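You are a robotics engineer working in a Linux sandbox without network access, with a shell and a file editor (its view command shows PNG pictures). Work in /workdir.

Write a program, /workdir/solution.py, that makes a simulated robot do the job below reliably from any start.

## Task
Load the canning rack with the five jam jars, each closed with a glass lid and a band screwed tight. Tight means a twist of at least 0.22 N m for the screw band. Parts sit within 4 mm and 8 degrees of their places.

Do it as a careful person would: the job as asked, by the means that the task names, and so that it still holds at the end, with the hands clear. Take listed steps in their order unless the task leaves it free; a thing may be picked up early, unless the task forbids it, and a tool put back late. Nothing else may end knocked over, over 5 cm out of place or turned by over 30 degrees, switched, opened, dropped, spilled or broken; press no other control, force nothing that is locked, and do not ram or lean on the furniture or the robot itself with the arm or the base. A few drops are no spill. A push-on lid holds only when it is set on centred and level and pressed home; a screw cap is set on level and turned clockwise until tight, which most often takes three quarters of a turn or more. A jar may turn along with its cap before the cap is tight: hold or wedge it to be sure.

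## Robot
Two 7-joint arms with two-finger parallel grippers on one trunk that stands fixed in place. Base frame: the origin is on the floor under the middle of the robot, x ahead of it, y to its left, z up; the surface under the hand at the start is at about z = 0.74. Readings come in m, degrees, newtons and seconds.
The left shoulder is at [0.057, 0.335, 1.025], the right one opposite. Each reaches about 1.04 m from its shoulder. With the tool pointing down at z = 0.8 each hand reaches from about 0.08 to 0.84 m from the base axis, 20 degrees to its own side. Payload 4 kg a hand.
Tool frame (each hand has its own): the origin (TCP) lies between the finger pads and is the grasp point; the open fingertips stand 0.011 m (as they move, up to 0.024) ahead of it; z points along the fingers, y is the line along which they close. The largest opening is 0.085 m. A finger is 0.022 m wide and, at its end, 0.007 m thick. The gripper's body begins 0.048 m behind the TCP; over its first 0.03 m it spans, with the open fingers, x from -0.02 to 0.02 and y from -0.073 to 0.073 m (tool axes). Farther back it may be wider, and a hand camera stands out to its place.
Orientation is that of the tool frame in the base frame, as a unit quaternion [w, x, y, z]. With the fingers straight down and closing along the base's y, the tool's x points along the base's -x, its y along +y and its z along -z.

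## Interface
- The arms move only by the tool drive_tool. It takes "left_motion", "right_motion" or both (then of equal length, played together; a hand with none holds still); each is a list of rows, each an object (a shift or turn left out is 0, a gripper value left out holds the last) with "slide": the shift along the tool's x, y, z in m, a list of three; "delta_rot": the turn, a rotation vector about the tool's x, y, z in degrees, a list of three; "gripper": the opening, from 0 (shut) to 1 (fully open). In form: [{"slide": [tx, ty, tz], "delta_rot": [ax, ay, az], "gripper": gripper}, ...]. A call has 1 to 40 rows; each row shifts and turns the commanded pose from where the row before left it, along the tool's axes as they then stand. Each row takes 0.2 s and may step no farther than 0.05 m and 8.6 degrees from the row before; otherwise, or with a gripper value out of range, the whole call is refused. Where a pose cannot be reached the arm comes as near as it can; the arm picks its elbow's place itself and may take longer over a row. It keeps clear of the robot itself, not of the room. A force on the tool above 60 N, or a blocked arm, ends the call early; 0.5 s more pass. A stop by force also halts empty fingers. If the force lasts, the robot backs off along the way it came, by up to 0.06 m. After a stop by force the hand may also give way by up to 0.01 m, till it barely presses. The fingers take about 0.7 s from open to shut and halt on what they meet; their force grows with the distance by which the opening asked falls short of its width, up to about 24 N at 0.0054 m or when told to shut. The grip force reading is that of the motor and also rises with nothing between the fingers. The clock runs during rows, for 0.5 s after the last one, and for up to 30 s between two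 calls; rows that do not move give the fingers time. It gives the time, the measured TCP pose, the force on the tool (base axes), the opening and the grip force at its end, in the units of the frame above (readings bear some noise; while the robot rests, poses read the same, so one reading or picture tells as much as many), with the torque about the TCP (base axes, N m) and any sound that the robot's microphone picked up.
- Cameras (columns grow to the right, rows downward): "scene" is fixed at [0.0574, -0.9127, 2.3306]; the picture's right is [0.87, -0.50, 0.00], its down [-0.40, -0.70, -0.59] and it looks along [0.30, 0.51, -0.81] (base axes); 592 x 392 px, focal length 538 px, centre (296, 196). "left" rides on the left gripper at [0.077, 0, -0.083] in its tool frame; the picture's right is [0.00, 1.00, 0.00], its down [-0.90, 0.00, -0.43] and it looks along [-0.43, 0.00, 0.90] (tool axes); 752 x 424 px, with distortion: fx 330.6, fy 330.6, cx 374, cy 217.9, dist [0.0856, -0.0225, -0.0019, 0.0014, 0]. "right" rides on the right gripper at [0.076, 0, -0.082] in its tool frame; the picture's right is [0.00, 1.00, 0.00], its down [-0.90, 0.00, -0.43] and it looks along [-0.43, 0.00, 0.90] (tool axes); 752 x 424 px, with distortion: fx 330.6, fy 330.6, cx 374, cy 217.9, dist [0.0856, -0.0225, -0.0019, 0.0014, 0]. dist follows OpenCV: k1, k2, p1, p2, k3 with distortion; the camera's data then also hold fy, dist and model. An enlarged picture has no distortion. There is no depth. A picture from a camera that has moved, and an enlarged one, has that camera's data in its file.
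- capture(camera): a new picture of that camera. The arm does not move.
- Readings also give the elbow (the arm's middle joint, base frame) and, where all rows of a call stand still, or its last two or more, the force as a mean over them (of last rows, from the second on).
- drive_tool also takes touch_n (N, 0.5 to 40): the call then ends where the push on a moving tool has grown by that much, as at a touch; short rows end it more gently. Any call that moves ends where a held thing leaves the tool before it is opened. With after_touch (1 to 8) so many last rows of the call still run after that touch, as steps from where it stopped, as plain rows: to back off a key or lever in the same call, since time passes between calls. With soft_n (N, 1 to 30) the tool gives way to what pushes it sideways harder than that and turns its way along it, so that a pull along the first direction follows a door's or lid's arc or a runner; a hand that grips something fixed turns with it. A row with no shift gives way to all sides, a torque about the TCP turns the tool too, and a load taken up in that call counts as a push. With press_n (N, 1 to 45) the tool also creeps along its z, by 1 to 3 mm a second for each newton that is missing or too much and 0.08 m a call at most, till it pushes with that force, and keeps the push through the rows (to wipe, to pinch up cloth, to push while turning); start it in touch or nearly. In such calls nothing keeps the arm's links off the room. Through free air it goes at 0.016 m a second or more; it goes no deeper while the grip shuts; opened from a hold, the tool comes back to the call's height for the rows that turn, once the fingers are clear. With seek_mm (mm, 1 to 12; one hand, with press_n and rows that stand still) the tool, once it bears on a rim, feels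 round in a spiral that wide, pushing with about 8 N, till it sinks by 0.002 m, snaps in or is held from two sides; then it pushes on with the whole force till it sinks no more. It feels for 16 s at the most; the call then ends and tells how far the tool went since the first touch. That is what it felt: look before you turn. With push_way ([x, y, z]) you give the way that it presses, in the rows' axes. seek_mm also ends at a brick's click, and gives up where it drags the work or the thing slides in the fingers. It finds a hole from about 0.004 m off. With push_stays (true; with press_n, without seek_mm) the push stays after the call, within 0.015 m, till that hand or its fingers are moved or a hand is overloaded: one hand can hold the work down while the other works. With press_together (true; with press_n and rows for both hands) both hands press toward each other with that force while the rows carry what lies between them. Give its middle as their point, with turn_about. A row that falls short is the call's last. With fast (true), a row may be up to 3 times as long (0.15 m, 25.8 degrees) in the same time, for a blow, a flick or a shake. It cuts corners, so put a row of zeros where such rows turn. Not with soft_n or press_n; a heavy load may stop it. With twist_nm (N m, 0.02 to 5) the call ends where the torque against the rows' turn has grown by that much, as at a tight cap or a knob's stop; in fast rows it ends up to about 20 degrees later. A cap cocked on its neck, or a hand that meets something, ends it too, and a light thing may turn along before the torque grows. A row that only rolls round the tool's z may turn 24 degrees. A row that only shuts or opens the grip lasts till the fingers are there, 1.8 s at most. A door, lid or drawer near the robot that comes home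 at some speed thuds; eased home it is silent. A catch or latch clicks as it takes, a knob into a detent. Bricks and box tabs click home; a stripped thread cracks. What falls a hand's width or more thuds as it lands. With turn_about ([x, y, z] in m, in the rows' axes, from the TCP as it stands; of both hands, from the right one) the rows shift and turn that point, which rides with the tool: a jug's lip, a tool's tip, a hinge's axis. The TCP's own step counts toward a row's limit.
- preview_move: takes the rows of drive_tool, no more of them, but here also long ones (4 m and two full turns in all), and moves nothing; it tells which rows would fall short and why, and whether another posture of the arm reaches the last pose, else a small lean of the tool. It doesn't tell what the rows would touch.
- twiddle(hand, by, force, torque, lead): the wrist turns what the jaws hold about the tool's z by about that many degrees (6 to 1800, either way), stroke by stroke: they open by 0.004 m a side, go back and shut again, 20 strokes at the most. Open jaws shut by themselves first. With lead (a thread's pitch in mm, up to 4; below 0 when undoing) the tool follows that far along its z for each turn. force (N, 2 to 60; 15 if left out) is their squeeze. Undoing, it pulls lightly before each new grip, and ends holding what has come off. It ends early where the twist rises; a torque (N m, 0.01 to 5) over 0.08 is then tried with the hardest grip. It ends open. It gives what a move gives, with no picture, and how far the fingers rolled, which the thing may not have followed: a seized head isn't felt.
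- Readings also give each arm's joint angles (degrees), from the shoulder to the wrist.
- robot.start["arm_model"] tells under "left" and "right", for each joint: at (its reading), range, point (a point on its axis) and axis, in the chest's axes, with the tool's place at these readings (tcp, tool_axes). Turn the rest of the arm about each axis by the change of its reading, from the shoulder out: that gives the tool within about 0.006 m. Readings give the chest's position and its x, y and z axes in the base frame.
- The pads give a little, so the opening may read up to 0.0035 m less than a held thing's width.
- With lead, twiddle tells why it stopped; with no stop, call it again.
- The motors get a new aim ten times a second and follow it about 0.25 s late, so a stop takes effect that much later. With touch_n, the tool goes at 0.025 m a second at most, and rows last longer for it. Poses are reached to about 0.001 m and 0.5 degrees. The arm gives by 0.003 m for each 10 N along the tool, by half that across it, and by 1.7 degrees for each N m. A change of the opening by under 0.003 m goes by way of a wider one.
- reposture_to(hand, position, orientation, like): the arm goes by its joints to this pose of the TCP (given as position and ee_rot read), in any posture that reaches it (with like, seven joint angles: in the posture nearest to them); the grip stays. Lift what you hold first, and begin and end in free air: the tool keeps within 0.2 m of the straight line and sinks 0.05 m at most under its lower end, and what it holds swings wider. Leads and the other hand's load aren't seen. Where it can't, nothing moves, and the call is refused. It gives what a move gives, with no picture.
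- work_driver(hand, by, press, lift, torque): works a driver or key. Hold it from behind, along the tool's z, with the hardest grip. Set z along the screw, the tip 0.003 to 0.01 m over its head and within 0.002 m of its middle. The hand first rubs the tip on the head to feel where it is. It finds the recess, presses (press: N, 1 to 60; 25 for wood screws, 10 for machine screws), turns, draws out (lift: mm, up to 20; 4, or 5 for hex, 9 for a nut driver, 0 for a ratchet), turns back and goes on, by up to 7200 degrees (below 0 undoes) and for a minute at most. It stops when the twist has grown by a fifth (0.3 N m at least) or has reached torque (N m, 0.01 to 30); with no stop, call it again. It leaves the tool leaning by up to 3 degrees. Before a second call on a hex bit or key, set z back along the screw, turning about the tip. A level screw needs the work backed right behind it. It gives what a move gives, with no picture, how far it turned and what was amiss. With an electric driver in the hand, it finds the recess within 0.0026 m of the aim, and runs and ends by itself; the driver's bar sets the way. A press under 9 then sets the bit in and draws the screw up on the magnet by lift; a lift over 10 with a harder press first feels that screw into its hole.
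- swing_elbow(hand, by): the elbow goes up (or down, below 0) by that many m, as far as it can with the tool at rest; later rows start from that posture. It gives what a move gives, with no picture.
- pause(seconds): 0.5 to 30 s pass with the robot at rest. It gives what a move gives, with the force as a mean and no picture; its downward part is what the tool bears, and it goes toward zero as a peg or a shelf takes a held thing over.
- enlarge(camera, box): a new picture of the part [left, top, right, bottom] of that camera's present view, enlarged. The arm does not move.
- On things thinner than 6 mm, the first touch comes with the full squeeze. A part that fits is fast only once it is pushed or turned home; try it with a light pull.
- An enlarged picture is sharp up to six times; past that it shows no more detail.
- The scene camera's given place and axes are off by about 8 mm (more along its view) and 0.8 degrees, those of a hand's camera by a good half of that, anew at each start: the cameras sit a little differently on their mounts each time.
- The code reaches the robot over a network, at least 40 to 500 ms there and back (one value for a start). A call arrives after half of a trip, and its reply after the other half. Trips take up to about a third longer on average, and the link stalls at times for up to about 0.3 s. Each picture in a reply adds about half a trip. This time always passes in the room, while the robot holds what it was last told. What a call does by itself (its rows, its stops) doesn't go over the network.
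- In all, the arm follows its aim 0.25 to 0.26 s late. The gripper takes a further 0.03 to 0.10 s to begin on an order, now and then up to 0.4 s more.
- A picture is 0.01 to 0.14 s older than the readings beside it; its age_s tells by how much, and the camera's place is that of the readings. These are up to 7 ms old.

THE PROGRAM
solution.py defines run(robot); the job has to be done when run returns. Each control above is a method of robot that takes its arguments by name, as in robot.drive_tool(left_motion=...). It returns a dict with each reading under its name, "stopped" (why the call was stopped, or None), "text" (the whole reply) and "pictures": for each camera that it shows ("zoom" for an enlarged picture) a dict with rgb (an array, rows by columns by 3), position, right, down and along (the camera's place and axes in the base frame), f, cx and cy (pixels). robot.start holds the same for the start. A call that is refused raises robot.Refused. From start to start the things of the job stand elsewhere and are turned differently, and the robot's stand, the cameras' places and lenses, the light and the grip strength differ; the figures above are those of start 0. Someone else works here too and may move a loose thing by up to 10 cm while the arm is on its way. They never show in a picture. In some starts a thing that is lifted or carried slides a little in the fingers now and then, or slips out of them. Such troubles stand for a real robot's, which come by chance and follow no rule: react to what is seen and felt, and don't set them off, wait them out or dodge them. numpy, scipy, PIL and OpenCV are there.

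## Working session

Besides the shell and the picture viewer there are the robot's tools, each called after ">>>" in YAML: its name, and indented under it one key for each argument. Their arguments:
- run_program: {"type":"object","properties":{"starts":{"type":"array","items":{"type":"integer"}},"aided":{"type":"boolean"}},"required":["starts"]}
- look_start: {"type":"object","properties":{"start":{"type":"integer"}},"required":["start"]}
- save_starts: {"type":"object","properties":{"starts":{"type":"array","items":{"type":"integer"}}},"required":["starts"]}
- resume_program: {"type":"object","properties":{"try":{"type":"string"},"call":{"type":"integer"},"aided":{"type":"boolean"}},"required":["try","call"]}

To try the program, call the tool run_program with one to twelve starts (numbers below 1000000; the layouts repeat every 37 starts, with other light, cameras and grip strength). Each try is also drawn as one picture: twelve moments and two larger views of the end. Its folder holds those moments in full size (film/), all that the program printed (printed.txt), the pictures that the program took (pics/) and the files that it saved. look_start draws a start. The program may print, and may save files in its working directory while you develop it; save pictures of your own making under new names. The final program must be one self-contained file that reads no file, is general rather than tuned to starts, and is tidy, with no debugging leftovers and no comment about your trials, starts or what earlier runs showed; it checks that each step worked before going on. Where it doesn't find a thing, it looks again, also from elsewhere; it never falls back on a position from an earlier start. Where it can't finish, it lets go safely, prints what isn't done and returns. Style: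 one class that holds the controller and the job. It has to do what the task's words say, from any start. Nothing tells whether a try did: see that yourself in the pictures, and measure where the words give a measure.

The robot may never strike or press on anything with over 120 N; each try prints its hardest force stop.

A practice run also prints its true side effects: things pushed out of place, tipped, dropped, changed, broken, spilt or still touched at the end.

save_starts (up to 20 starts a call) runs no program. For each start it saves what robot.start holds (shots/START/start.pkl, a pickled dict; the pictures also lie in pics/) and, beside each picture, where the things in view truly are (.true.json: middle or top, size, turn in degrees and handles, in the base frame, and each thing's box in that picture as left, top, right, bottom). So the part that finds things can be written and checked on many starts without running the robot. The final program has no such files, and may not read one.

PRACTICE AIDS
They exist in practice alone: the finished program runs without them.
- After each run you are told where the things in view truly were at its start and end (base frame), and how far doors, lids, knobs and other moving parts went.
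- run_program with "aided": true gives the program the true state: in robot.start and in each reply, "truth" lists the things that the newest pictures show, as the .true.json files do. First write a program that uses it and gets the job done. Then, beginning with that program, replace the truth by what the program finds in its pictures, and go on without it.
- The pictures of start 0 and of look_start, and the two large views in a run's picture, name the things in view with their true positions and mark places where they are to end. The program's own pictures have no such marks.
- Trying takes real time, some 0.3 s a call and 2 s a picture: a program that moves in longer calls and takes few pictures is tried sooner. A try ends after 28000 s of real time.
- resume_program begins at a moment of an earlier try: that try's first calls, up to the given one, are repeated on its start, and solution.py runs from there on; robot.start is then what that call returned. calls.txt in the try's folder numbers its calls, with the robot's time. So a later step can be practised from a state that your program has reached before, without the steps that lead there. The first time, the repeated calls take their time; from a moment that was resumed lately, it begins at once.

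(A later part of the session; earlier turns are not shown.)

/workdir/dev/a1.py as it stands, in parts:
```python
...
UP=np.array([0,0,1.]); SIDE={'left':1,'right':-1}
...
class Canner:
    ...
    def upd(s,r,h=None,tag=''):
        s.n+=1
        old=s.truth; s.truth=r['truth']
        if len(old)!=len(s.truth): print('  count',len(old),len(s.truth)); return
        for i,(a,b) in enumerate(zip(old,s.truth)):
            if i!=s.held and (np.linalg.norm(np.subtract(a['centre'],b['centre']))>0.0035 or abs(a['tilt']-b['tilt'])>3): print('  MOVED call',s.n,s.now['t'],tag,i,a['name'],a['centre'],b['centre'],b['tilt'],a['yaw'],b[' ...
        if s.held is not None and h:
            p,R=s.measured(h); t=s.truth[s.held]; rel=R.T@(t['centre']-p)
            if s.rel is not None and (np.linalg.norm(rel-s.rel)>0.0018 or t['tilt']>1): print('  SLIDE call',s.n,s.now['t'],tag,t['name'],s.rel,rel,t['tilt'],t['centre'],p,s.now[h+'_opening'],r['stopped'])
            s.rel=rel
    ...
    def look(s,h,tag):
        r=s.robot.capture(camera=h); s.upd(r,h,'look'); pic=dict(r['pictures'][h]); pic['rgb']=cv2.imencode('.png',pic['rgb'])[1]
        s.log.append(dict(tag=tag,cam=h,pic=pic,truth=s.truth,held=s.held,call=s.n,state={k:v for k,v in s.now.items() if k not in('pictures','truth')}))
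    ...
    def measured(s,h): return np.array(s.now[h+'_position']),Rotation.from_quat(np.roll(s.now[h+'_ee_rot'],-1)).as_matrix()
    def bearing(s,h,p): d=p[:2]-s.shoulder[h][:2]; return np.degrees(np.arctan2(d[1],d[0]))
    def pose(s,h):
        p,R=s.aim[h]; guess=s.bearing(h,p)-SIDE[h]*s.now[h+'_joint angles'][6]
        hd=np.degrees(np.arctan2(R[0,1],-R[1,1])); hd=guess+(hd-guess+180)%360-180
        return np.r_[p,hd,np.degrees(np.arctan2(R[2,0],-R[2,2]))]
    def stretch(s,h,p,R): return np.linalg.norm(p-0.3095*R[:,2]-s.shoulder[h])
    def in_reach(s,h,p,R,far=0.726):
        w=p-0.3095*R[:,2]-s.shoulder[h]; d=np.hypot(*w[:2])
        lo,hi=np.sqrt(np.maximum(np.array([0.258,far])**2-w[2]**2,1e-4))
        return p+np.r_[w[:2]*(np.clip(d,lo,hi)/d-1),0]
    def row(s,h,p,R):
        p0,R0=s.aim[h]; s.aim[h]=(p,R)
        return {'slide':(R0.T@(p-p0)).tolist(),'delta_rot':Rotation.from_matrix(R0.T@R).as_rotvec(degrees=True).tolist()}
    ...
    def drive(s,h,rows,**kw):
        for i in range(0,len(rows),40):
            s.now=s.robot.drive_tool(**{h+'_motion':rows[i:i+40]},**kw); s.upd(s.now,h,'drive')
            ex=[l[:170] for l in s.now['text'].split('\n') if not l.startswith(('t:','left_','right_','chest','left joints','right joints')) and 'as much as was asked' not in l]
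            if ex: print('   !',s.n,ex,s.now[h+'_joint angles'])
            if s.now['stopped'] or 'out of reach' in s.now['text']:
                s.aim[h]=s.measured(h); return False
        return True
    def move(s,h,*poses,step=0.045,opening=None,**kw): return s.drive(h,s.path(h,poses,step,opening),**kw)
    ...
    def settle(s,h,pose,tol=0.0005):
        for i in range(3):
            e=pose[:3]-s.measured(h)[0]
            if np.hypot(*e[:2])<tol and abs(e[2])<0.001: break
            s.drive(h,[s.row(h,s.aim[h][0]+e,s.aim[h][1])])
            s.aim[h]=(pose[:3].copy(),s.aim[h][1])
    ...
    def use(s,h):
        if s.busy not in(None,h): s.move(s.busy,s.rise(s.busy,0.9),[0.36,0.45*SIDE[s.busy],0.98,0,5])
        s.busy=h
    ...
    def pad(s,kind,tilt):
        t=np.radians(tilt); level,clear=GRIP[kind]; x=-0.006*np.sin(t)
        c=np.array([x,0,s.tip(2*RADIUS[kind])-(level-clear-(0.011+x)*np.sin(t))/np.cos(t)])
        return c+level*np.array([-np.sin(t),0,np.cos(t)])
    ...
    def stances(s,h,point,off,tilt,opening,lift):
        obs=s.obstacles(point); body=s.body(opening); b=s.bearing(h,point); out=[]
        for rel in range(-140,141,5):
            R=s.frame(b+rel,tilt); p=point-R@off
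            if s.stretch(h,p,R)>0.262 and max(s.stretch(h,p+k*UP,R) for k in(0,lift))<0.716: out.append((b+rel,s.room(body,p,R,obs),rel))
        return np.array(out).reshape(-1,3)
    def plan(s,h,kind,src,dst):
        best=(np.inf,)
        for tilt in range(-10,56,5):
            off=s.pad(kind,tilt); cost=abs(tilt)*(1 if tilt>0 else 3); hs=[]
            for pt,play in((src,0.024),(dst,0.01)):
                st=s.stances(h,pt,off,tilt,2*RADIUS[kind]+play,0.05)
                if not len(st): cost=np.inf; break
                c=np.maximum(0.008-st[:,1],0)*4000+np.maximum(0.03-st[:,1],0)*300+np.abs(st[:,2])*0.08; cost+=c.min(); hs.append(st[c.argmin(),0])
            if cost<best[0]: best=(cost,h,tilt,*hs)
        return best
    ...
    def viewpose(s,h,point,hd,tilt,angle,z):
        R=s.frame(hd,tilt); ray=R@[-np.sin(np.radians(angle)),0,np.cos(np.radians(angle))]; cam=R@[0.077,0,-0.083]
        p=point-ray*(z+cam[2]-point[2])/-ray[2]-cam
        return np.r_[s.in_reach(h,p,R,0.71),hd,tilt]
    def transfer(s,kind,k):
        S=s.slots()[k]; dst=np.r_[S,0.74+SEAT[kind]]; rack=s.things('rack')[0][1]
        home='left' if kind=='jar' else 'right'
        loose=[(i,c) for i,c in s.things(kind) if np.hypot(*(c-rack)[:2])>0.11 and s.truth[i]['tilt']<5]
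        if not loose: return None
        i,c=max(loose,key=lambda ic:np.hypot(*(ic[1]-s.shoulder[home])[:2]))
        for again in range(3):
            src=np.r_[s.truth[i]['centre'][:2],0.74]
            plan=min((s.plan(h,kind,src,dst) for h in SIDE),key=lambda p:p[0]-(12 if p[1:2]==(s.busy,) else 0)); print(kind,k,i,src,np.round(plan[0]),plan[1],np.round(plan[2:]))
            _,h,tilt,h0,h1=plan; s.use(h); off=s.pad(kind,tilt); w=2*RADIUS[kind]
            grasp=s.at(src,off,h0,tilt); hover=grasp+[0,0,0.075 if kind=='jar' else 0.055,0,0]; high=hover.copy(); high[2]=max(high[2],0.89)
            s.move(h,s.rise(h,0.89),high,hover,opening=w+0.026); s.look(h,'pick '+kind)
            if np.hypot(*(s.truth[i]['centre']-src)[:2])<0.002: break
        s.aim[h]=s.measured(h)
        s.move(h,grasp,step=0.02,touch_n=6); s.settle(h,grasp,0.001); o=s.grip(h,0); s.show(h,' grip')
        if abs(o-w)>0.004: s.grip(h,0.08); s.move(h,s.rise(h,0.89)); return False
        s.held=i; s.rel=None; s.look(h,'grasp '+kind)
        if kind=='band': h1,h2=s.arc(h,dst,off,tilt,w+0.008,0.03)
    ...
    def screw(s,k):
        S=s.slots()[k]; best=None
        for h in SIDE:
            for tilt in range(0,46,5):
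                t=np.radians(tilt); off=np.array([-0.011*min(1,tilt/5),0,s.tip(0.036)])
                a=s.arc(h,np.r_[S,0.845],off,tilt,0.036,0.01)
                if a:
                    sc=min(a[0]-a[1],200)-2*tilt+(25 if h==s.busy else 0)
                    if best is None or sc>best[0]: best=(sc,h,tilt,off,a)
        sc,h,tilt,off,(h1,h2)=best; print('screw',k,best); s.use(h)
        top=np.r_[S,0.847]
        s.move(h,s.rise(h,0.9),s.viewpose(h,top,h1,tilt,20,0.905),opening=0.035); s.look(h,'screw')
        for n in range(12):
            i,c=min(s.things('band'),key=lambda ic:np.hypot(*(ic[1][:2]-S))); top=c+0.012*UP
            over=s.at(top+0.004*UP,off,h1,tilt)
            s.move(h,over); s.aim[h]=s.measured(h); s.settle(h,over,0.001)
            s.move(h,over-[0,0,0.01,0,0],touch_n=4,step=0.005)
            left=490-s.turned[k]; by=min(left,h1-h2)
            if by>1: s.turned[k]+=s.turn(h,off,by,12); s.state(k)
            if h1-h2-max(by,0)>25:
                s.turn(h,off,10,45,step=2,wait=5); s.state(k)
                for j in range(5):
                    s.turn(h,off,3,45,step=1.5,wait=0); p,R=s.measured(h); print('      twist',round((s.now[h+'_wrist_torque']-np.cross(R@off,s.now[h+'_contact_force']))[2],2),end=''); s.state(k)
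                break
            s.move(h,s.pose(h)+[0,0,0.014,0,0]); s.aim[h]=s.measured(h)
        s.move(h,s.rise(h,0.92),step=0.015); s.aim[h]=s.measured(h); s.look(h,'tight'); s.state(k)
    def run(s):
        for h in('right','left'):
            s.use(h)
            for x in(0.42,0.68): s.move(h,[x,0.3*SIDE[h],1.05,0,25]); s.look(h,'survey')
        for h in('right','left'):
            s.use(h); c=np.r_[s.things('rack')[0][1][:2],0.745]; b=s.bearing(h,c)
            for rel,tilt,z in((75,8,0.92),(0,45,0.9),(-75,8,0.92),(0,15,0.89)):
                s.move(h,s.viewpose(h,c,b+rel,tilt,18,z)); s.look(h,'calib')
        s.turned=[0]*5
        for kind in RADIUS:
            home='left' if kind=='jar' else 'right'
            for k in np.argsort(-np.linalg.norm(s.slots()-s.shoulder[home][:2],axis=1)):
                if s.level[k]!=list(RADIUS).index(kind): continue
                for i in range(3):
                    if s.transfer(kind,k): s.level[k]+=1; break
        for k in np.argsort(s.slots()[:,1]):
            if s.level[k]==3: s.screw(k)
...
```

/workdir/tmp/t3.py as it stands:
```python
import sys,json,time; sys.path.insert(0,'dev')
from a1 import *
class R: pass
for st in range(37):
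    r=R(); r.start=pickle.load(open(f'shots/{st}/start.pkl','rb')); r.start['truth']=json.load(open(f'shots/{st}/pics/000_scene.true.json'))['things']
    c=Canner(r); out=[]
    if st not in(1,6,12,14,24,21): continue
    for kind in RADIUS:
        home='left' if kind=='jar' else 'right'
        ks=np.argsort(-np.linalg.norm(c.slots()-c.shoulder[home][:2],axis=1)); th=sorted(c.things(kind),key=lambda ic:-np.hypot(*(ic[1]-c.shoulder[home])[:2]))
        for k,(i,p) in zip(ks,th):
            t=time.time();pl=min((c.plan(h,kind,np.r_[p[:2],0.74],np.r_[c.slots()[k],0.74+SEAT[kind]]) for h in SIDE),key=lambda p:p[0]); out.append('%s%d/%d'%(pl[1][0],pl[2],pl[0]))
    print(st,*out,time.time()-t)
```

```bash
cd /workdir; cat > tmp/t4.py <<'E'
import pickle,sys
for d in sys.argv[1:]:
    print(d)
    for l in pickle.load(open(d+'/log.pkl','rb')):
        h=l['cam']; print(l['call'],l['state']['t'],l['tag'],h[0],l['state'][h+'_position'],l['state'][h+'_joint angles'],l['state'][h+'_elbow'])
E
python3 tmp/t4.py runs/010_start6; python3 tmp/t4.py runs/010_start1 | tail -16; grep -vE 'MOVED|SLIDE|count|===' runs/010_start1/printed.txt | head -12
```

```text
runs/010_start6
2 5.2 survey r [0.4198, -0.3002, 1.0503] [-49.4, -12.0, -44.6, 118.1, -14.0, 46.1, 11.1] [-0.0049, -0.2637, 1.4348]
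4 7.5 survey r [0.6793, -0.3001, 1.0501] [-20.1, 31.4, -40.1, 76.1, 29.3, 56.4, -22.9] [0.2636, -0.4097, 1.3833]
7 15.6 survey l [0.4202, 0.3, 1.05] [-22.4, -8.9, -24.7, 118.5, -3.5, 44.6, -0.8] [-0.0057, 0.3102, 1.441]
9 17.8 survey l [0.6807, 0.2994, 1.0492] [-10.8, 28.2, -23.5, 76.5, 17.8, 53.4, -15.3] [0.2563, 0.3739, 1.3981]
12 25.1 calib r [0.6675, -0.0151, 0.9203] [12.5, 66.0, -54.9, 32.1, 41.2, 90.5, 65.6] [0.4348, -0.254, 1.2004]
14 29.1 calib r [0.5509, -0.0606, 0.8998] [34.9, 27.7, 9.0, 124.9, 15.5, -18.0, -16.3] [0.2256, -0.2238, 1.3965]
16 32.2 calib r [0.6502, 0.0154, 0.9196] [43.6, 60.9, 38.5, 34.8, -25.3, 87.6, -68.7] [0.3345, -0.0794, 1.2256]
18 35.0 calib r [0.6308, -0.0154, 0.8902] [38.6, 44.1, 18.7, 73.7, -17.8, 49.5, 12.5] [0.2951, -0.1502, 1.3233]
21 42.8 calib l [0.6546, -0.0103, 0.9198] [33.7, 59.4, 1.9, 32.8, 6.3, 86.3, -79.7] [0.3632, 0.1345, 1.2374]
23 46.2 calib l [0.5491, 0.0664, 0.8998] [58.8, 32.1, 42.2, 126.6, 46.4, -27.7, -53.3] [0.1832, 0.1398, 1.3808]
25 49.8 calib l [0.67, 0.0209, 0.9208] [31.7, 60.4, 33.2, 34.2, 143.7, -90.0, -90.3] [0.3777, 0.1434, 1.2309]
27 52.7 calib l [0.6314, 0.0226, 0.8897] [52.8, 50.2, 50.0, 75.0, 133.7, -58.6, -149.9] [0.2634, 0.0725, 1.2897]
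29 56.0 pick jar l [0.7397, 0.3611, 0.8761] [18.0, 58.6, 53.3, 59.5, 131.3, -70.7, -154.5] [0.4089, 0.2275, 1.2411]
32 61.6 grasp jar l [0.7385, 0.3628, 0.8016] [18.1, 63.8, 51.4, 63.2, 127.8, -63.9, -151.5] [0.423, 0.221, 1.2091]
35 66.6 place jar l [0.6824, 0.0308, 0.9201] [43.5, 57.1, 51.9, 51.1, 134.9, -77.3, -159.3] [0.3245, 0.0894, 1.2485]
43 77.3 after jar l [0.735, 0.0043, 0.9002] [34.4, 68.0, 50.8, 24.2, 132.2, -86.4, -169.9] [0.3873, 0.1145, 1.1758]
45 81.2 pick jar l [0.6061, 0.453, 0.874] [19.7, 47.3, 58.3, 90.5, 130.1, -59.1, -140.8] [0.358, 0.2329, 1.307]
47 83.0 pick jar l [0.6702, 0.4467, 0.8755] [16.6, 53.3, 57.3, 76.1, 129.4, -65.4, -146.9] [0.3901, 0.2404, 1.2747]
49 84.6 pick jar l [0.6941, 0.4447, 0.8754] [14.7, 55.8, 56.8, 69.7, 129.1, -68.3, -149.1] [0.4037, 0.2477, 1.2541]
52 90.1 grasp jar l [0.694, 0.4449, 0.8017] [14.5, 60.5, 52.9, 74.1, 125.7, -59.5, -145.9] [0.4196, 0.2481, 1.228]
55 95.4 place jar l [0.6407, 0.044, 0.918] [56.7, 77.9, 109.7, 63.4, 91.6, -102.7, -175.2] [0.2987, -0.0081, 1.1083]
14 29.5 calib r [0.4296, -0.0665, 0.9006] [37.5, 19.9, 3.1, 143.1, 3.1, -27.9, -2.6] [0.1771, -0.2448, 1.4203]
16 32.7 calib r [0.423, -0.0512, 0.9205] [85.2, 42.6, 72.0, 98.5, -36.8, 65.9, -44.2] [0.0935, -0.0433, 1.3275]
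18 35.5 calib r [0.4041, -0.0848, 0.8902] [69.8, 22.2, 44.9, 121.0, -33.5, 31.9, 33.5] [0.1209, -0.1788, 1.4109]
21 41.6 calib l [0.4215, -0.0709, 0.92] [51.5, 36.2, -1.5, 79.8, 10.0, 63.0, -86.0] [0.2173, 0.1368, 1.3641]
23 45.5 calib l [0.3742, 0.0036, 0.8996] [97.8, 38.5, 76.3, 145.0, 55.4, -50.0, -59.9] [0.0325, 0.0651, 1.3484]
25 48.4 calib l [0.4472, -0.0476, 0.9203] [70.0, 46.2, 58.3, 80.5, 133.1, -78.2, -66.9] [0.1731, 0.0458, 1.311]
27 51.1 calib l [0.4089, -0.0339, 0.8908] [92.0, 48.1, 78.0, 106.7, 116.3, -60.8, -125.7] [0.0617, 0.0124, 1.3011]
29 54.4 pick jar l [0.7322, 0.0489, 0.8758] [40.3, 69.1, 69.8, 41.6, 115.0, -83.5, -158.9] [0.3681, 0.0807, 1.1679]
31 57.8 pick jar l [0.4118, -0.2513, 0.8767] [74.5, 68.5, 66.2, 38.0, 121.4, -93.4, -161.2] [0.1752, -0.0451, 1.1729]
33 61.7 pick jar l [0.7218, -0.0227, 0.8781] [40.7, 71.1, 68.0, 29.8, 115.5, -86.3, -164.8] [0.3719, 0.0753, 1.1521]
37 67.9 grasp jar l [0.721, -0.023, 0.8023] [43.3, 75.6, 66.8, 37.3, 113.7, -78.5, -160.7] [0.3631, 0.0554, 1.1227]
40 71.8 place jar l [0.4591, -0.0431, 0.9198] [82.4, 50.7, 76.3, 89.8, 123.1, -72.6, -136.1] [0.1143, 0.0043, 1.2865]
48 82.1 after jar l [0.4999, -0.088, 0.8996] [76.4, 56.6, 72.2, 77.8, 120.3, -74.5, -141.7] [0.1497, -0.014, 1.2495]
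50 84.8 pick jar l [0.5352, 0.2212, 0.8753] [53.0, 55.0, 77.0, 94.2, 125.0, -77.0, -133.2] [0.2766, 0.0587, 1.2614]
53 90.1 grasp jar l [0.5333, 0.2178, 0.8003] [52.0, 60.7, 71.3, 98.9, 117.8, -69.0, -129.2] [0.296, 0.0439, 1.2269]
56 95.1 place jar l [0.4333, -0.0541, 0.9202] [79.2, 80.4, 116.7, 79.9, 95.6, -117.7, -175.3] [0.1523, -0.0778, 1.0897]
jar 2 6 [0.732 0.049 0.74 ] 13.0 left [ 10. -23. -43.]
jar 2 6 [ 0.412 -0.251  0.74 ] 4.0 left [  0. -59. -43.]
jar 2 6 [ 0.721 -0.023  0.74 ] 13.0 left [ 10. -28. -43.]
 grip 36 67.9 l [ 0.721  -0.023   0.8023] [-28.  10.] [-0.1, -0.07, -0.24] [-0.03, -0.02, 0.04] 0.0537 27.1
 put 45 78.9 l [ 0.502  -0.0876  0.8075] [-43.  10.] [-0.3, -0.7, -2.6] [0.0, -0.02, 0.02] 0.0537 27.5
    dz 0.8 [-0.0004  0.0001  0.043 ] 0
    end [-0.0004  0.0001  0.043 ] 0
jar 1 1 [0.533 0.219 0.74 ] 6.0 left [  0. -14.   4.]
 grip 52 90.1 l [0.5333 0.2178 0.8003] [-14.   0.] [0.17, 0.32, 0.2] [0.01, 0.02, -0.02] 0.0542 27.2
   ! 55 ['left hand out of reach, approached as far as the arm can: row 9 (row 9: joint 6, 7 at its end (1 is at the shoulder); short by 0.019 m and 1.0 degrees)'] [79.2, 80.4, 116.7, 79.9, 95.6, -117.7, -175.3]
   ! 57 ['left hand out of reach, approached as far as the arm can: row 1 (row 1: joint 6, 7 at its end (1 is at the shoulder); short by 0.018 m and 1.0 degrees)'] [79.2, 80.4, 116.7, 79.8, 95.6, -117.7, -175.5]
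Traceback (most recent call last):
```

```bash
cd /workdir; python3 - <<'E'
s=open('dev/a1.py').read()
s=s.replace("""        old=s.truth; s.truth=r['truth']
        if len(old)!=len(s.truth): print('  count',len(old),len(s.truth)); return
""","""        from scipy.optimize import linear_sum_assignment as lsa
        old=s.truth; new=[t for t in r['truth'] if t['name']!='leaflet']; s.truth=list(old)
        if new:
            for a,b in zip(*lsa([[np.linalg.norm(np.subtract(a['centre'],b['centre']))**0.5+9*(a['name']!=b['name']) for b in new] for a in old])): s.truth[a]=new[b]
""")
s=s.replace("    def in_reach(","""    def bend(s,h,p,R):
        w=p-0.3095*R[:,2]-s.shoulder[h]; d=np.linalg.norm(w)
        dip=np.arccos(np.clip((d*d+0.3143**2-0.4208**2)/(2*d*0.3143),-1,1))-np.arcsin(w[2]/d); out=np.r_[w[:2]/np.hypot(*w[:2]),0]
        fore=np.cos(dip)*out-np.sin(dip)*UP; under=-np.sin(dip)*out-np.cos(dip)*UP
        return np.degrees(np.arctan2(R[:,2]@under,R[:,2]@fore))
    def tidy(s,h):
        q=s.now[h+'_joint angles']; t=s.now['t']
        if abs(q[4])>100 or q[5]<0:
            p,R=s.aim[h]; b=s.bearing(h,p)
            try: s.now=s.robot.reposture_to(hand=h,position=p.tolist(),orientation=np.roll(Rotation.from_matrix(R).as_quat(),1).tolist(),like=[-SIDE[h]*b,35,0,q[3],0,55,-SIDE[h]*((s.pose(h)[3]-b+180)%360-180)])
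            except s.robot.Refused as e: print(e)
        elif abs(q[2])>35: s.now=s.robot.swing_elbow(hand=h,by=0.3)
        else: return
        s.upd(s.now,h); print('   tidy',q,s.now[h+'_joint angles'],round(s.now['t']-t,1),(s.measured(h)[0]-s.aim[h][0])*1000); s.aim[h]=s.measured(h)
    def in_reach(""")
s=s.replace("if s.stretch(h,p,R)>0.262 and","if s.stretch(h,p,R)>0.262 and s.bend(h,p,R)>18 and")
s=s.replace("range(-10,56,5)","range(0,56,5)")
s=s.replace("s.use(h); off=s.pad(kind,tilt)","s.use(h); again or s.tidy(h); off=s.pad(kind,tilt)")
s=s.replace("print('screw',k,best); s.use(h)","print('screw',k,best); s.use(h); s.tidy(h)")
s=s.replace("for again in range(3)","for again in range(5)")
s=s.replace("""for rel,tilt,z in((75,8,0.92),(0,45,0.9),(-75,8,0.92),(0,15,0.89)):
                s.move(h,s.viewpose(h,c,b+rel,tilt,18,z)); s.look(h,'calib')""","""s.tidy(h)
            for rel,tilt,z in((85,25,0.92),(0,0,0.9),(-85,25,0.92),(-100,0,0.9)):
                s.move(h,s.viewpose(h,c,b+rel,tilt,18,z)); s.look(h,'calib')""")
s=s.replace("            s.drive(h,[s.row(h,s.aim[h][0]+e,s.aim[h][1])])","            s.drive(h,[s.row(h,s.aim[h][0]+e.clip(-.02,.02),s.aim[h][1])])")
open('dev/a1.py','w').write(s)
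E
cp dev/a1.py solution.py; sed -i 's/(1,6,12,14,24,21)/(1,23,33,13)/' tmp/t3.py; python3 tmp/t3.py
```

```text
1 l10/13 l5/8 l0/0 l0/2 r0/1 r0/0 l0/1 r0/0 l0/0 r0/3 r10/10 r0/0 r0/2 r0/2 r0/0 0.1952204704284668
13 l15/18 l10/13 l0/0 l0/2 l0/3 l5/5 r5/8 r0/0 l0/0 l10/10 r10/10 r5/5 r0/0 r0/0 r0/0 0.23103570938110352
23 l10/13 l10/13 l0/0 l0/2 r0/2 r15/15 l0/0 r0/0 r0/0 l0/0 r20/20 r0/0 r0/0 r0/0 r0/0 0.213029146194458
33 l10/12 l0/2 l0/1 l0/3 l0/3 r30/33 l10/10 l0/4 l5/5 l0/0 r30/32 l20/20 r20/22 l5/5 l10/10 0.20467686653137207
```

>>> run_program:
  starts: [12,6,1,23]
  aided: true

```text
start 12: the program ran to its end; ended at 585 s after 314 calls; force stops 0; side effects: none; picture: runs/011_start12/film.png
truly, at the start (base frame, m): canning rack middle [0.731, 0.113, 0.757], turned -174.0 degrees; apricot jam jar middle [0.739, 0.406, 0.783], turned 69.0 degrees; glass jar lid middle [0.599, -0.185, 0.748], turned -92.0 degrees; apricot jam jar middle [0.494, 0.269, 0.783], turned -89.0 degrees; glass jar lid middle [0.661, -0.119, 0.748], turned 87.0 degrees; apricot jam jar middle [0.708, 0.552, 0.783], turned 90.0 degrees; glass jar lid middle [0.454, -0.1, 0.748], turned -81.0 degrees; apricot jam jar middle [0.531, 0.125, 0.783], turned 16.0 degrees; glass jar lid middle [0.489, 0.019, 0.748], turned 39.0 degrees; apricot jam jar middle [0.579, 0.445, 0.783], turned -114.0 degrees; glass jar lid middle [0.573, -0.31, 0.748], turned 119.0 degrees; screw band middle [0.898, -0.314, 0.752], turned -172.0 degrees; screw band middle [0.619, -0.423, 0.752], turned -14.0 degrees; screw band middle [0.739, -0.065, 0.752], turned -87.0 degrees; screw band middle [0.753, -0.155, 0.752], turned 96.0 degrees; screw band middle [0.689, -0.285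, 0.752], turned 2.0 degrees
truly, at the end (base frame, m): canning rack middle [0.733, 0.113, 0.757], turned -174.0 degrees; apricot jam jar middle [0.612, 0.027, 0.767], turned 6.0 degrees; glass jar lid middle [0.739, 0.045, 0.832], turned -75.0 degrees; apricot jam jar middle [0.768, 0.174, 0.788], turned -169.0 degrees; glass jar lid middle [0.767, 0.174, 0.832], turned 58.0 degrees; apricot jam jar middle [0.803, 0.098, 0.788], turned 46.0 degrees; glass jar lid middle [0.454, -0.1, 0.748], turned -81.0 degrees; apricot jam jar middle [0.739, 0.044, 0.788], turned 37.0 degrees; glass jar lid middle [0.804, 0.098, 0.832], turned 96.0 degrees; apricot jam jar middle [0.538, 0.383, 0.767], turned -171.0 degrees; screw band middle [0.768, 0.174, 0.831], turned 116.0 degrees; screw band middle [0.619, -0.423, 0.752], turned -14.0 degrees; screw band middle [0.803, 0.098, 0.831], turned -120.0 degrees; screw band middle [0.739, 0.044, 0.831], turned 25.0 degrees; screw band middle [0.689, -0.285, 0.752], turned 2.0 degrees; leaflet middle [0.996, 0.029, 0.873], turned -94.0 degrees
0
      twist -0.03      rel -76.0 z 0.832 4 jar [3.  0.4] -166.0 4 rack [0.733, 0.113] -174.0
   ! 312 ['stops so far: 5'] [20.8, 52.6, 12.1, 62.8, -4.1, 41.5, -15.7]
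  turn 312 582.8 l [0.785  0.1673 0.8673] [ 3. 25.] [-3.4, -0.1, 15.8] [0.15, 0.15, 0.06] 0.0341 1.7
      twist 0.06      rel -76.0 z 0.833 6 jar [4.  0.4] -168.0 6 rack [0.733, 0.113] -174.0
  MOVED call 313 584.4 drive 1 apricot jam jar [0.772, 0.174, 0.79] [0.768, 0.174, 0.788] 0 -168.0 -169.0 [0.7833, 0.1685, 0.8811]
  MOVED call 313 584.4 drive 4 glass jar lid [0.776, 0.174, 0.834] [0.767, 0.174, 0.832] 0 58.0 58.0 [0.7833, 0.1685, 0.8811]
  MOVED call 313 584.4 drive 11 screw band [0.777, 0.174, 0.833] [0.768, 0.174, 0.831] 0 116.0 116.0 [0.7833, 0.1685, 0.8811]
   ! 313 ['stops so far: 5', 'stopped in row 4 (left hand): the held thing left the tool; the commanded pose is now the measured one'] [20.8, 52.0, 12.1, 61.0, -3.6, 44.9, -15.3]
      rel -75.0 z 0.831 0 jar [0.  0.4] -169.0 0 rack [0.733, 0.113] -174.0
============================================================================================================================================================================================================================================================================================================================================================================================================================================================================================================================================================================================================================================================================================================================================================================================================================================================================================================================================================================================================================================================================================================================================================================================================================================================================================================================================================================================================================================================================================================================================================

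start 6: the program ran to its end; ended at 602 s after 363 calls; force stops 0; side effects: none; picture: runs/011_start6/film.png
truly, at the start (base frame, m): canning rack middle [0.666, 0.004, 0.757], turned -90.0 degrees; apricot jam jar middle [0.429, 0.14, 0.783], turned -166.0 degrees; glass jar lid middle [0.742, -0.313, 0.748], turned -109.0 degrees; apricot jam jar middle [0.538, 0.305, 0.783], turned -167.0 degrees; glass jar lid middle [0.82, -0.062, 0.748], turned 111.0 degrees; apricot jam jar middle [0.606, 0.453, 0.783], turned -150.0 degrees; glass jar lid middle [0.597, -0.333, 0.748], turned 125.0 degrees; apricot jam jar middle [0.579, 0.192, 0.783], turned 37.0 degrees; glass jar lid middle [0.59, -0.194, 0.748], turned -149.0 degrees; apricot jam jar middle [0.739, 0.362, 0.783], turned 146.0 degrees; glass jar lid middle [0.474, -0.108, 0.748], turned -126.0 degrees; screw band middle [0.746, -0.153, 0.752], turned -1.0 degrees; screw band middle [0.521, -0.363, 0.752], turned -179.0 degrees; screw band middle [0.502, -0.001, 0.752], turned 138.0 degrees; screw band middle [0.764, -0.417, 0.752], turned -33.0 degrees; screw band middle [0.495, -0.197, 0.752], turned 34.0 degrees
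truly, at the end (base frame, m): canning rack middle [0.669, 0.006, 0.757], turned -90.0 degrees; apricot jam jar middle [0.612, 0.049, 0.788], turned -127.0 degrees; glass jar lid middle [0.69, 0.074, 0.832], turned -122.0 degrees; apricot jam jar middle [0.613, -0.033, 0.788], turned 128.0 degrees; glass jar lid middle [0.74, 0.006, 0.832], turned 118.0 degrees; apricot jam jar middle [0.691, -0.059, 0.788], turned 165.0 degrees; glass jar lid middle [0.611, 0.049, 0.832], turned 133.0 degrees; apricot jam jar middle [0.69, 0.074, 0.788], turned -15.0 degrees; glass jar lid middle [0.691, -0.06, 0.832], turned 177.0 degrees; apricot jam jar middle [0.739, 0.006, 0.788], turned 97.0 degrees; glass jar lid middle [0.613, -0.033, 0.832], turned -175.0 degrees; screw band middle [0.739, 0.006, 0.831], turned -117.0 degrees; screw band middle [0.612, 0.049, 0.831], turned -140.0 degrees; screw band middle [0.691, -0.059, 0.831], turned 106.0 degrees; screw band middle [0.69, 0.074, 0.831], turned -91.0 degrees; screw band middle [0.613, -0.033, 0.831], turned 61.0 degrees
   twist 0.3      rel -75.0 z 0.831 0 jar [ 1.4 -0.6] -10.0 0 rack [0.669, 0.006] -90.0
   ! 360 ['stops so far: 2'] [21.4, 61.8, -1.4, 37.6, 0.4, 79.3, 2.4]
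  turn 360 599.2 l [0.695  0.0687 0.864 ] [-24.   1.] [-9.1, 1.7, 45.4] [-0.07, 0.44, 0.23] 0.0385 12.2
      twist 0.23      rel -76.0 z 0.831 0 jar [ 1.4 -0.6] -12.0 0 rack [0.669, 0.006] -90.0
   ! 361 ['stops so far: 2'] [21.5, 61.8, -1.8, 37.6, 1.1, 79.3, 5.1]
  turn 361 600.2 l [0.6951 0.0682 0.8638] [-28.   1.] [-10.8, 0.9, 45.5] [-0.12, 0.4, 0.26] 0.0391 12.8
      twist 0.26      rel -76.0 z 0.831 0 jar [1.4 0.4] -14.0 0 rack [0.669, 0.006] -90.0
  MOVED call 362 601.8 drive 2 glass jar lid [0.693, 0.072, 0.832] [0.69, 0.074, 0.832] 0 -121.0 -122.0 [0.6924, 0.0739, 0.8712]
   ! 362 ['stops so far: 2', 'stopped in row 4 (left hand): the held thing left the tool; the commanded pose is now the measured one'] [21.6, 61.9, -1.6, 35.9, 1.5, 82.2, 5.3]
      rel -76.0 z 0.831 0 jar [-0.6  1.4] -15.0 0 rack [0.669, 0.006] -90.0
============================================================================================================================================================================================================================================================================================================================================================================================================================================================================================================================================================================================================================================================================================================================================================================================================================================================================================================================================================================================================================================================================================================================================================================================================================================================================================================================================================================================================================================================================================================================================================

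start 1: the program ran to its end; ended at 517 s after 341 calls; force stops 0; side effects: none; picture: runs/011_start1/film.png
truly, at the start (base frame, m): canning rack middle [0.437, -0.062, 0.757], turned 105.0 degrees; apricot jam jar middle [0.533, 0.219, 0.783], turned -86.0 degrees; glass jar lid middle [0.725, -0.138, 0.748], turned -59.0 degrees; apricot jam jar middle [0.321, 0.168, 0.783], turned -161.0 degrees; glass jar lid middle [0.409, -0.339, 0.748], turned -164.0 degrees; apricot jam jar middle [0.728, 0.219, 0.783], turned -171.0 degrees; glass jar lid middle [0.412, -0.251, 0.748], turned -76.0 degrees; apricot jam jar middle [0.732, 0.049, 0.783], turned -32.0 degrees; glass jar lid middle [0.646, -0.391, 0.748], turned 45.0 degrees; apricot jam jar middle [0.762, 0.391, 0.783], turned -59.0 degrees; glass jar lid middle [0.632, 0.026, 0.748], turned 39.0 degrees; screw band middle [0.648, -0.264, 0.752], turned -172.0 degrees; screw band middle [0.808, -0.426, 0.752], turned -10.0 degrees; screw band middle [0.636, -0.498, 0.752], turned 135.0 degrees; screw band middle [0.631, -0.161, 0.752], turned -150.0 degrees; screw band middle [0.523, -0.4, 0.752], turned -176.0 degrees
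truly, at the end (base frame, m): canning rack middle [0.438, -0.061, 0.757], turned 105.0 degrees; apricot jam jar middle [0.37, -0.08, 0.788], turned -155.0 degrees; glass jar lid middle [0.482, -0.004, 0.832], turned -52.0 degrees; apricot jam jar middle [0.326, 0.186, 0.767], turned 31.0 degrees; glass jar lid middle [0.437, -0.317, 0.748], turned 119.0 degrees; apricot jam jar middle [0.482, -0.005, 0.788], turned 149.0 degrees; glass jar lid middle [0.435, -0.129, 0.832], turned -162.0 degrees; apricot jam jar middle [0.504, -0.085, 0.788], turned -94.0 degrees; glass jar lid middle [0.321, -0.265, 0.748], turned -40.0 degrees; apricot jam jar middle [0.436, -0.13, 0.788], turned -110.0 degrees; glass jar lid middle [0.504, -0.085, 0.832], turned 35.0 degrees; screw band middle [0.648, -0.264, 0.752], turned -172.0 degrees; screw band middle [0.482, -0.005, 0.831], turned 33.0 degrees; screw band middle [0.504, -0.085, 0.831], turned -179.0 degrees; screw band middle [0.436, -0.13, 0.831], turned -171.0 degrees; screw band middle [0.523, -0.4, 0.752], turned -176.0 degrees
] [-48.   0.] [-5.5, -5.1, 43.8] [-0.44, 0.51, 0.33] 0.0381 10.1
      twist 0.33      rel -116.0 z 0.831 0 jar [0.9 1.6] 157.0 0 rack [0.438, -0.062] 105.0
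  turn 337 513.8 r [ 0.4851 -0.0081  0.8647] [-51.   0.] [-5.1, -6.4, 44.2] [-0.42, 0.47, 0.24] 0.0383 11.4
      twist 0.24      rel -116.0 z 0.831 0 jar [0.9 1.6] 155.0 0 rack [0.438, -0.062] 105.0
  turn 338 514.6 r [ 0.4853 -0.0077  0.8649] [-54.   0.] [-4.0, -6.7, 45.1] [-0.48, 0.59, 0.32] 0.0374 9.8
      twist 0.32      rel -116.0 z 0.831 0 jar [-0.1  1.6] 152.0 0 rack [0.438, -0.061] 105.0
  turn 339 515.4 r [ 0.4851 -0.0081  0.8648] [-57.   0.] [-5.0, -6.2, 46.4] [-0.48, 0.64, 0.34] 0.038 10.8
      twist 0.34      rel -117.0 z 0.831 0 jar [-0.1  1.6] 150.0 0 rack [0.438, -0.061] 105.0
   ! 340 ['stopped in row 4 (right hand): the held thing left the tool; the commanded pose is now the measured one'] [53.3, 41.3, 27.4, 84.4, -20.2, 59.6, -78.9]
      rel -116.0 z 0.831 0 jar [-0.1  1.6] 149.0 0 rack [0.438, -0.061] 105.0
============================================================================================================================================================================================================================================================================================================================================================================================================================================================================================================================================================================================================================================================================================================================================================================================================================================================================================================================================================================================================================================================================================================================================================================================================================================================================================================================================================================================================================================================================================================================================================

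start 23: the program ran to its end; ended at 607 s after 367 calls; force stops 0; side effects: canner band5 is still touched; picture: runs/011_start23/film.png
truly, at the start (base frame, m): canning rack middle [0.6, -0.083, 0.757], turned -85.0 degrees; apricot jam jar middle [0.675, 0.314, 0.783], turned -70.0 degrees; glass jar lid middle [0.319, -0.27, 0.748], turned -154.0 degrees; apricot jam jar middle [0.672, 0.138, 0.783], turned -21.0 degrees; glass jar lid middle [0.41, -0.016, 0.748], turned -20.0 degrees; apricot jam jar middle [0.522, 0.159, 0.783], turned -157.0 degrees; glass jar lid middle [0.423, -0.452, 0.748], turned 144.0 degrees; apricot jam jar middle [0.315, 0.033, 0.783], turned -131.0 degrees; glass jar lid middle [0.806, -0.096, 0.748], turned -125.0 degrees; apricot jam jar middle [0.594, 0.411, 0.783], turned 43.0 degrees; glass jar lid middle [0.41, -0.155, 0.748], turned 177.0 degrees; screw band middle [0.447, -0.299, 0.752], turned 147.0 degrees; screw band middle [0.875, -0.319, 0.752], turned -23.0 degrees; screw band middle [0.573, -0.288, 0.752], turned -168.0 degrees; screw band middle [0.518, -0.522, 0.752], turned 74.0 degrees; screw band middle [0.666, -0.377, 0.752], turned -88.0 degrees
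truly, at the end (base frame, m): canning rack middle [0.602, -0.081, 0.757], turned -86.0 degrees; apricot jam jar middle [0.671, -0.075, 0.788], turned 177.0 degrees; glass jar lid middle [0.551, -0.127, 0.832], turned -158.0 degrees; apricot jam jar middle [0.627, -0.145, 0.788], turned -77.0 degrees; glass jar lid middle [0.619, -0.011, 0.832], turned -119.0 degrees; apricot jam jar middle [0.619, -0.012, 0.788], turned 153.0 degrees; glass jar lid middle [0.543, -0.044, 0.832], turned 172.0 degrees; apricot jam jar middle [0.543, -0.043, 0.788], turned 109.0 degrees; glass jar lid middle [0.67, -0.074, 0.832], turned -157.0 degrees; apricot jam jar middle [0.55, -0.126, 0.788], turned -37.0 degrees; glass jar lid middle [0.627, -0.144, 0.832], turned 131.0 degrees; screw band middle [0.55, -0.126, 0.831], turned 174.0 degrees; screw band middle [0.671, -0.075, 0.831], turned -30.0 degrees; screw band middle [0.627, -0.145, 0.831], turned -143.0 degrees; screw band middle [0.543, -0.043, 0.831], turned 122.0 degrees; screw band middle [0.619, -0.011, 0.831], turned -59.0 degrees
.0119  0.8655] [-56.   0.] [-5.7, -7.0, 44.8] [-0.49, 0.72, 0.28] 0.0338 8.0
      twist 0.28      rel 149.0 z 0.831 0 jar [0.1 2.1] 160.0 0 rack [0.602, -0.081] -86.0
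  turn 363 603.6 r [ 0.6225 -0.0119  0.8655] [-59.   1.] [-3.7, -7.0, 45.0] [-0.46, 0.67, 0.24] 0.0346 8.2
      twist 0.24      rel 148.0 z 0.831 0 jar [0.1 2.1] 158.0 0 rack [0.602, -0.081] -86.0
  turn 364 604.5 r [ 0.6224 -0.0127  0.8654] [-62.   0.] [-6.4, -7.9, 46.5] [-0.49, 0.72, 0.34] 0.0346 8.7
      twist 0.34      rel 148.0 z 0.831 0 jar [0.1 2.1] 156.0 0 rack [0.602, -0.081] -86.0
  turn 365 605.3 r [ 0.6226 -0.0128  0.8654] [-65.   0.] [-4.9, -7.2, 45.3] [-0.36, 0.74, 0.27] 0.0346 8.0
      twist 0.27      rel 148.0 z 0.831 0 jar [0.1 2.1] 153.0 0 rack [0.602, -0.081] -86.0
   ! 366 ['stopped in row 3 (right hand): the held thing left the tool; the commanded pose is now the measured one'] [38.3, 55.6, 23.4, 52.8, -19.8, 74.6, -84.2]
      rel 148.0 z 0.831 0 jar [0.1 1.1] 153.0 0 rack [0.602, -0.081] -86.0
============================================================================================================================================================================================================================================================================================================================================================================================================================================================================================================================================================================================================================================================================================================================================================================================================================================================================================================================================================================================================================================================================================================================================================================================================================================================================================================================================================================================================================================================================================================================================================
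```

```bash
cd /workdir; for d in $(ls -d runs/* | tail -4); do echo $d; ls -la --time-style=full-iso $d | grep -E 'pkl'; grep -E 'MOVED|SLIDE|LOST|!|Error|count' $d/printed.txt | cut -c1-250 | head -12; done
```

```text
runs/011_start1
-rw-r--r--  1 agent agent 33326142 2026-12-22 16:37:25.344207738 +0000 log.pkl
  MOVED call 67 116.2 drive 9 apricot jam jar [0.434, -0.133, 0.788] [0.459, 0.015, 0.9] 0 -59.0 155.0 [0.4591, 0.0149, 0.9173]
  SLIDE call 67 116.2 drive apricot jam jar [-0.     -0.0005  0.0177] [ 0.0528 -0.334   0.0182] 0 [0.728, 0.22, 0.9] [0.4591 0.0149 0.9173] 0.0545 None
  SLIDE call 68 116.2 look apricot jam jar [ 0.0528 -0.334   0.0182] [0.0839 0.1246 0.1291] 0 [0.434, -0.133, 0.788] [0.4591 0.0149 0.9173] 0.0545 None
  MOVED call 69 118.5 drive 9 apricot jam jar [0.459, 0.015, 0.9] [0.509, 0.142, 0.935] 0 155.0 155.0 [0.5085, 0.1417, 0.9527]
  SLIDE call 69 118.5 drive apricot jam jar [0.0839 0.1246 0.1291] [0.1356 0.2502 0.1648] 0 [0.434, -0.133, 0.788] [0.5085 0.1417 0.9527] 0.0545 None
  SLIDE call 70 120.0 drive apricot jam jar [0.1356 0.2502 0.1648] [0.1379 0.2466 0.165 ] 0 [0.434, -0.133, 0.788] [0.5065 0.1404 0.9524] 0.0545 None
  MOVED call 73 124.6 drive 9 apricot jam jar [0.508, 0.14, 0.935] [0.507, 0.14, 0.896] 0 155.0 155.0 [0.5075, 0.1397, 0.9136]
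  SLIDE call 73 124.6 drive apricot jam jar [0.1368 0.2474 0.1649] [0.1367 0.2469 0.1262] 0 [0.434, -0.133, 0.788] [0.5075 0.1397 0.9136] 0.0545 None
  MOVED call 74 125.6 drive 9 apricot jam jar [0.507, 0.14, 0.896] [0.508, 0.139, 0.783] 0 155.0 154.0 [0.5075, 0.1397, 0.9141]
  MOVED call 103 161.6 drive 5 apricot jam jar [0.434, -0.133, 0.788] [0.358, -0.05, 0.9] 0 -59.0 -140.0 [0.3584, -0.0504, 0.9168]
  SLIDE call 103 161.6 drive apricot jam jar [-0.0004  0.0001  0.0167] [-0.1845 -0.2596  0.018 ] 0 [0.53, 0.218, 0.9] [ 0.3584 -0.0504  0.9168] 0.0541 None
  SLIDE call 104 161.6 look apricot jam jar [-0.1845 -0.2596  0.018 ] [ 0.1048 -0.0384  0.1291] 0 [0.434, -0.133, 0.788] [ 0.3584 -0.0504  0.9168] 0.0541 None
runs/011_start12
-rw-r--r--  1 agent agent 27272854 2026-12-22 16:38:17.824209656 +0000 log.pkl
  MOVED call 53 108.6 drive 5 apricot jam jar [0.8, 0.1, 0.788] [0.679, 0.031, 0.9] 0 59.0 76.0 [0.6787, 0.0307, 0.9192]
  SLIDE call 53 108.6 drive apricot jam jar [-0.0028  0.0002  0.0194] [ 0.1303 -0.355   0.0426] 0 [0.739, 0.406, 0.902] [0.6787 0.0307 0.9192] 0.0544 None
  SLIDE call 54 108.6 look apricot jam jar [ 0.1303 -0.355   0.0426] [ 0.1082 -0.0422  0.1525] 0 [0.8, 0.1, 0.788] [0.6787 0.0307 0.9192] 0.0544 None
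  MOVED call 55 111.1 drive 5 apricot jam jar [0.678, 0.03, 0.899] [0.617, -0.025, 0.935] 0 75.0 75.0 [0.6164, -0.0253, 0.9544]
  SLIDE call 55 111.1 drive apricot jam jar [ 0.1082 -0.0422  0.1525] [ 0.1734 -0.0845  0.1997] 0 [0.8, 0.1, 0.788] [ 0.6164 -0.0253  0.9544] 0.0544 None
  MOVED call 56 113.9 drive 5 apricot jam jar [0.617, -0.025, 0.935] [0.617, -0.025, 0.894] 0 75.0 75.0 [0.6161, -0.0255, 0.914]
  SLIDE call 56 113.9 drive apricot jam jar [ 0.1734 -0.0845  0.1997] [ 0.1807 -0.0848  0.16  ] 0 [0.8, 0.1, 0.788] [ 0.6161 -0.0255  0.914 ] 0.0544 None
  MOVED call 57 115.2 drive 5 apricot jam jar [0.617, -0.025, 0.894] [0.612, 0.027, 0.768] 91 75.0 4.0 [0.6162, -0.0255, 0.9141]
   ! 57 ['heard: thud'] [38.9, 49.4, 7.0, 55.3, 2.2, 68.8, -47.0]
  MOVED call 60 120.3 drive 9 apricot jam jar [0.579, 0.445, 0.783] [0.535, 0.457, 0.783] 0 -114.0 -116.0 [0.5792, 0.4439, 0.8765]
  MOVED call 61 120.3 look 9 apricot jam jar [0.535, 0.457, 0.783] [0.527, 0.459, 0.783] 0 -116.0 -116.0 [0.5792, 0.4439, 0.8765]
  SLIDE call 67 132.2 drive apricot jam jar [-0.0033 -0.0004  0.0182] [-0.0356  0.0776  0.1497] 90 [0.538, 0.383, 0.767] [0.5267 0.4601 0.9207] 0.0 stopped in row 4 (left hand): the held thing left the tool; the commanded pose is now the measured one
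runs/011_start23
-rw-r--r--  1 agent agent 32257510 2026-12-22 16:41:49.944217409 +0000 log.pkl
  SLIDE call 69 117.2 drive apricot jam jar [0.0001 0.0004 0.0165] [ 0.0006 -0.0003  0.0276] 0 [0.527, -0.109, 0.884] [ 0.5262 -0.1088  0.9116] 0.0532 None
   ! 302 ['stopped in row 4 (right hand): the held thing left the tool; the commanded pose is now the measured one'] [25.7, 47.5, 16.8, 67.6, -13.6, 66.5, -85.7]
   ! 318 ['stopped in row 2 (right hand): the held thing left the tool; the commanded pose is now the measured one'] [34.4, 40.6, 21.5, 84.2, -16.1, 57.7, -81.2]
   ! 338 ['stopped in row 4 (right hand): the held thing left the tool; the commanded pose is now the measured one'] [15.6, 59.9, -22.2, 44.0, 19.5, 79.0, 106.6]
   ! 352 ['stopped in row 3 (right hand): the held thing left the tool; the commanded pose is now the measured one'] [44.8, 45.3, 27.2, 76.5, -21.5, 63.3, -78.7]
   ! 366 ['stopped in row 3 (right hand): the held thing left the tool; the commanded pose is now the measured one'] [38.3, 55.6, 23.4, 52.8, -19.8, 74.6, -84.2]
runs/011_start6
-rw-r--r--  1 agent agent 31909039 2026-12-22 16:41:47.324217313 +0000 log.pkl
  MOVED call 167 261.2 drive 6 glass jar lid [0.609, 0.046, 0.836] [0.609, 0.046, 0.832] 0 179.0 178.0 [0.609, 0.0456, 0.8523]
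   ! 285 ['stopped in row 2 (right hand): the held thing left the tool; the commanded pose is now the measured one'] [23.6, 62.8, 3.8, 34.7, -3.3, 82.3, -92.8]
   ! 298 ['stopped in row 2 (right hand): the held thing left the tool; the commanded pose is now the measured one'] [34.2, 52.7, 16.0, 57.8, -12.8, 71.1, -86.2]
   ! 323 ['stops so far: 1', 'stopped in row 10 (right hand): the arm was blocked; the commanded pose is now the measured one'] [17.1, 61.0, -14.2, 43.8, 0.6, 58.5, 34.1]
   ! 324 ['stops so far: 1'] [17.6, 60.3, -13.1, 45.3, 0.5, 56.5, 31.1]
   ! 325 ['stops so far: 1'] [18.2, 59.7, -12.2, 46.9, 0.4, 54.5, 28.2]
   ! 326 ['stops so far: 1'] [19.0, 59.0, -10.8, 48.5, 0.3, 52.4, 24.9]
   ! 327 ['stops so far: 2', 'stopped in row 2 (right hand): the arm was blocked; the commanded pose is now the measured one'] [20.3, 58.1, -9.0, 49.9, 0.4, 50.7, 20.8]
  MOVED call 328 535.1 drive 4 glass jar lid [0.742, 0.009, 0.833] [0.739, 0.006, 0.832] 0 119.0 118.0 [0.7477, 0.0144, 0.8684]
  MOVED call 328 535.1 drive 11 screw band [0.741, 0.009, 0.832] [0.739, 0.006, 0.831] 0 -116.0 -117.0 [0.7477, 0.0144, 0.8684]
   ! 328 ['stops so far: 2', 'stopped in row 1 (right hand): the held thing left the tool; the commanded pose is now the measured one'] [20.2, 58.1, -9.1, 50.0, 0.4, 50.5, 20.8]
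   ! 329 ['stops so far: 2'] [20.2, 55.8, -9.4, 45.1, 0.1, 57.7, 20.5]
```

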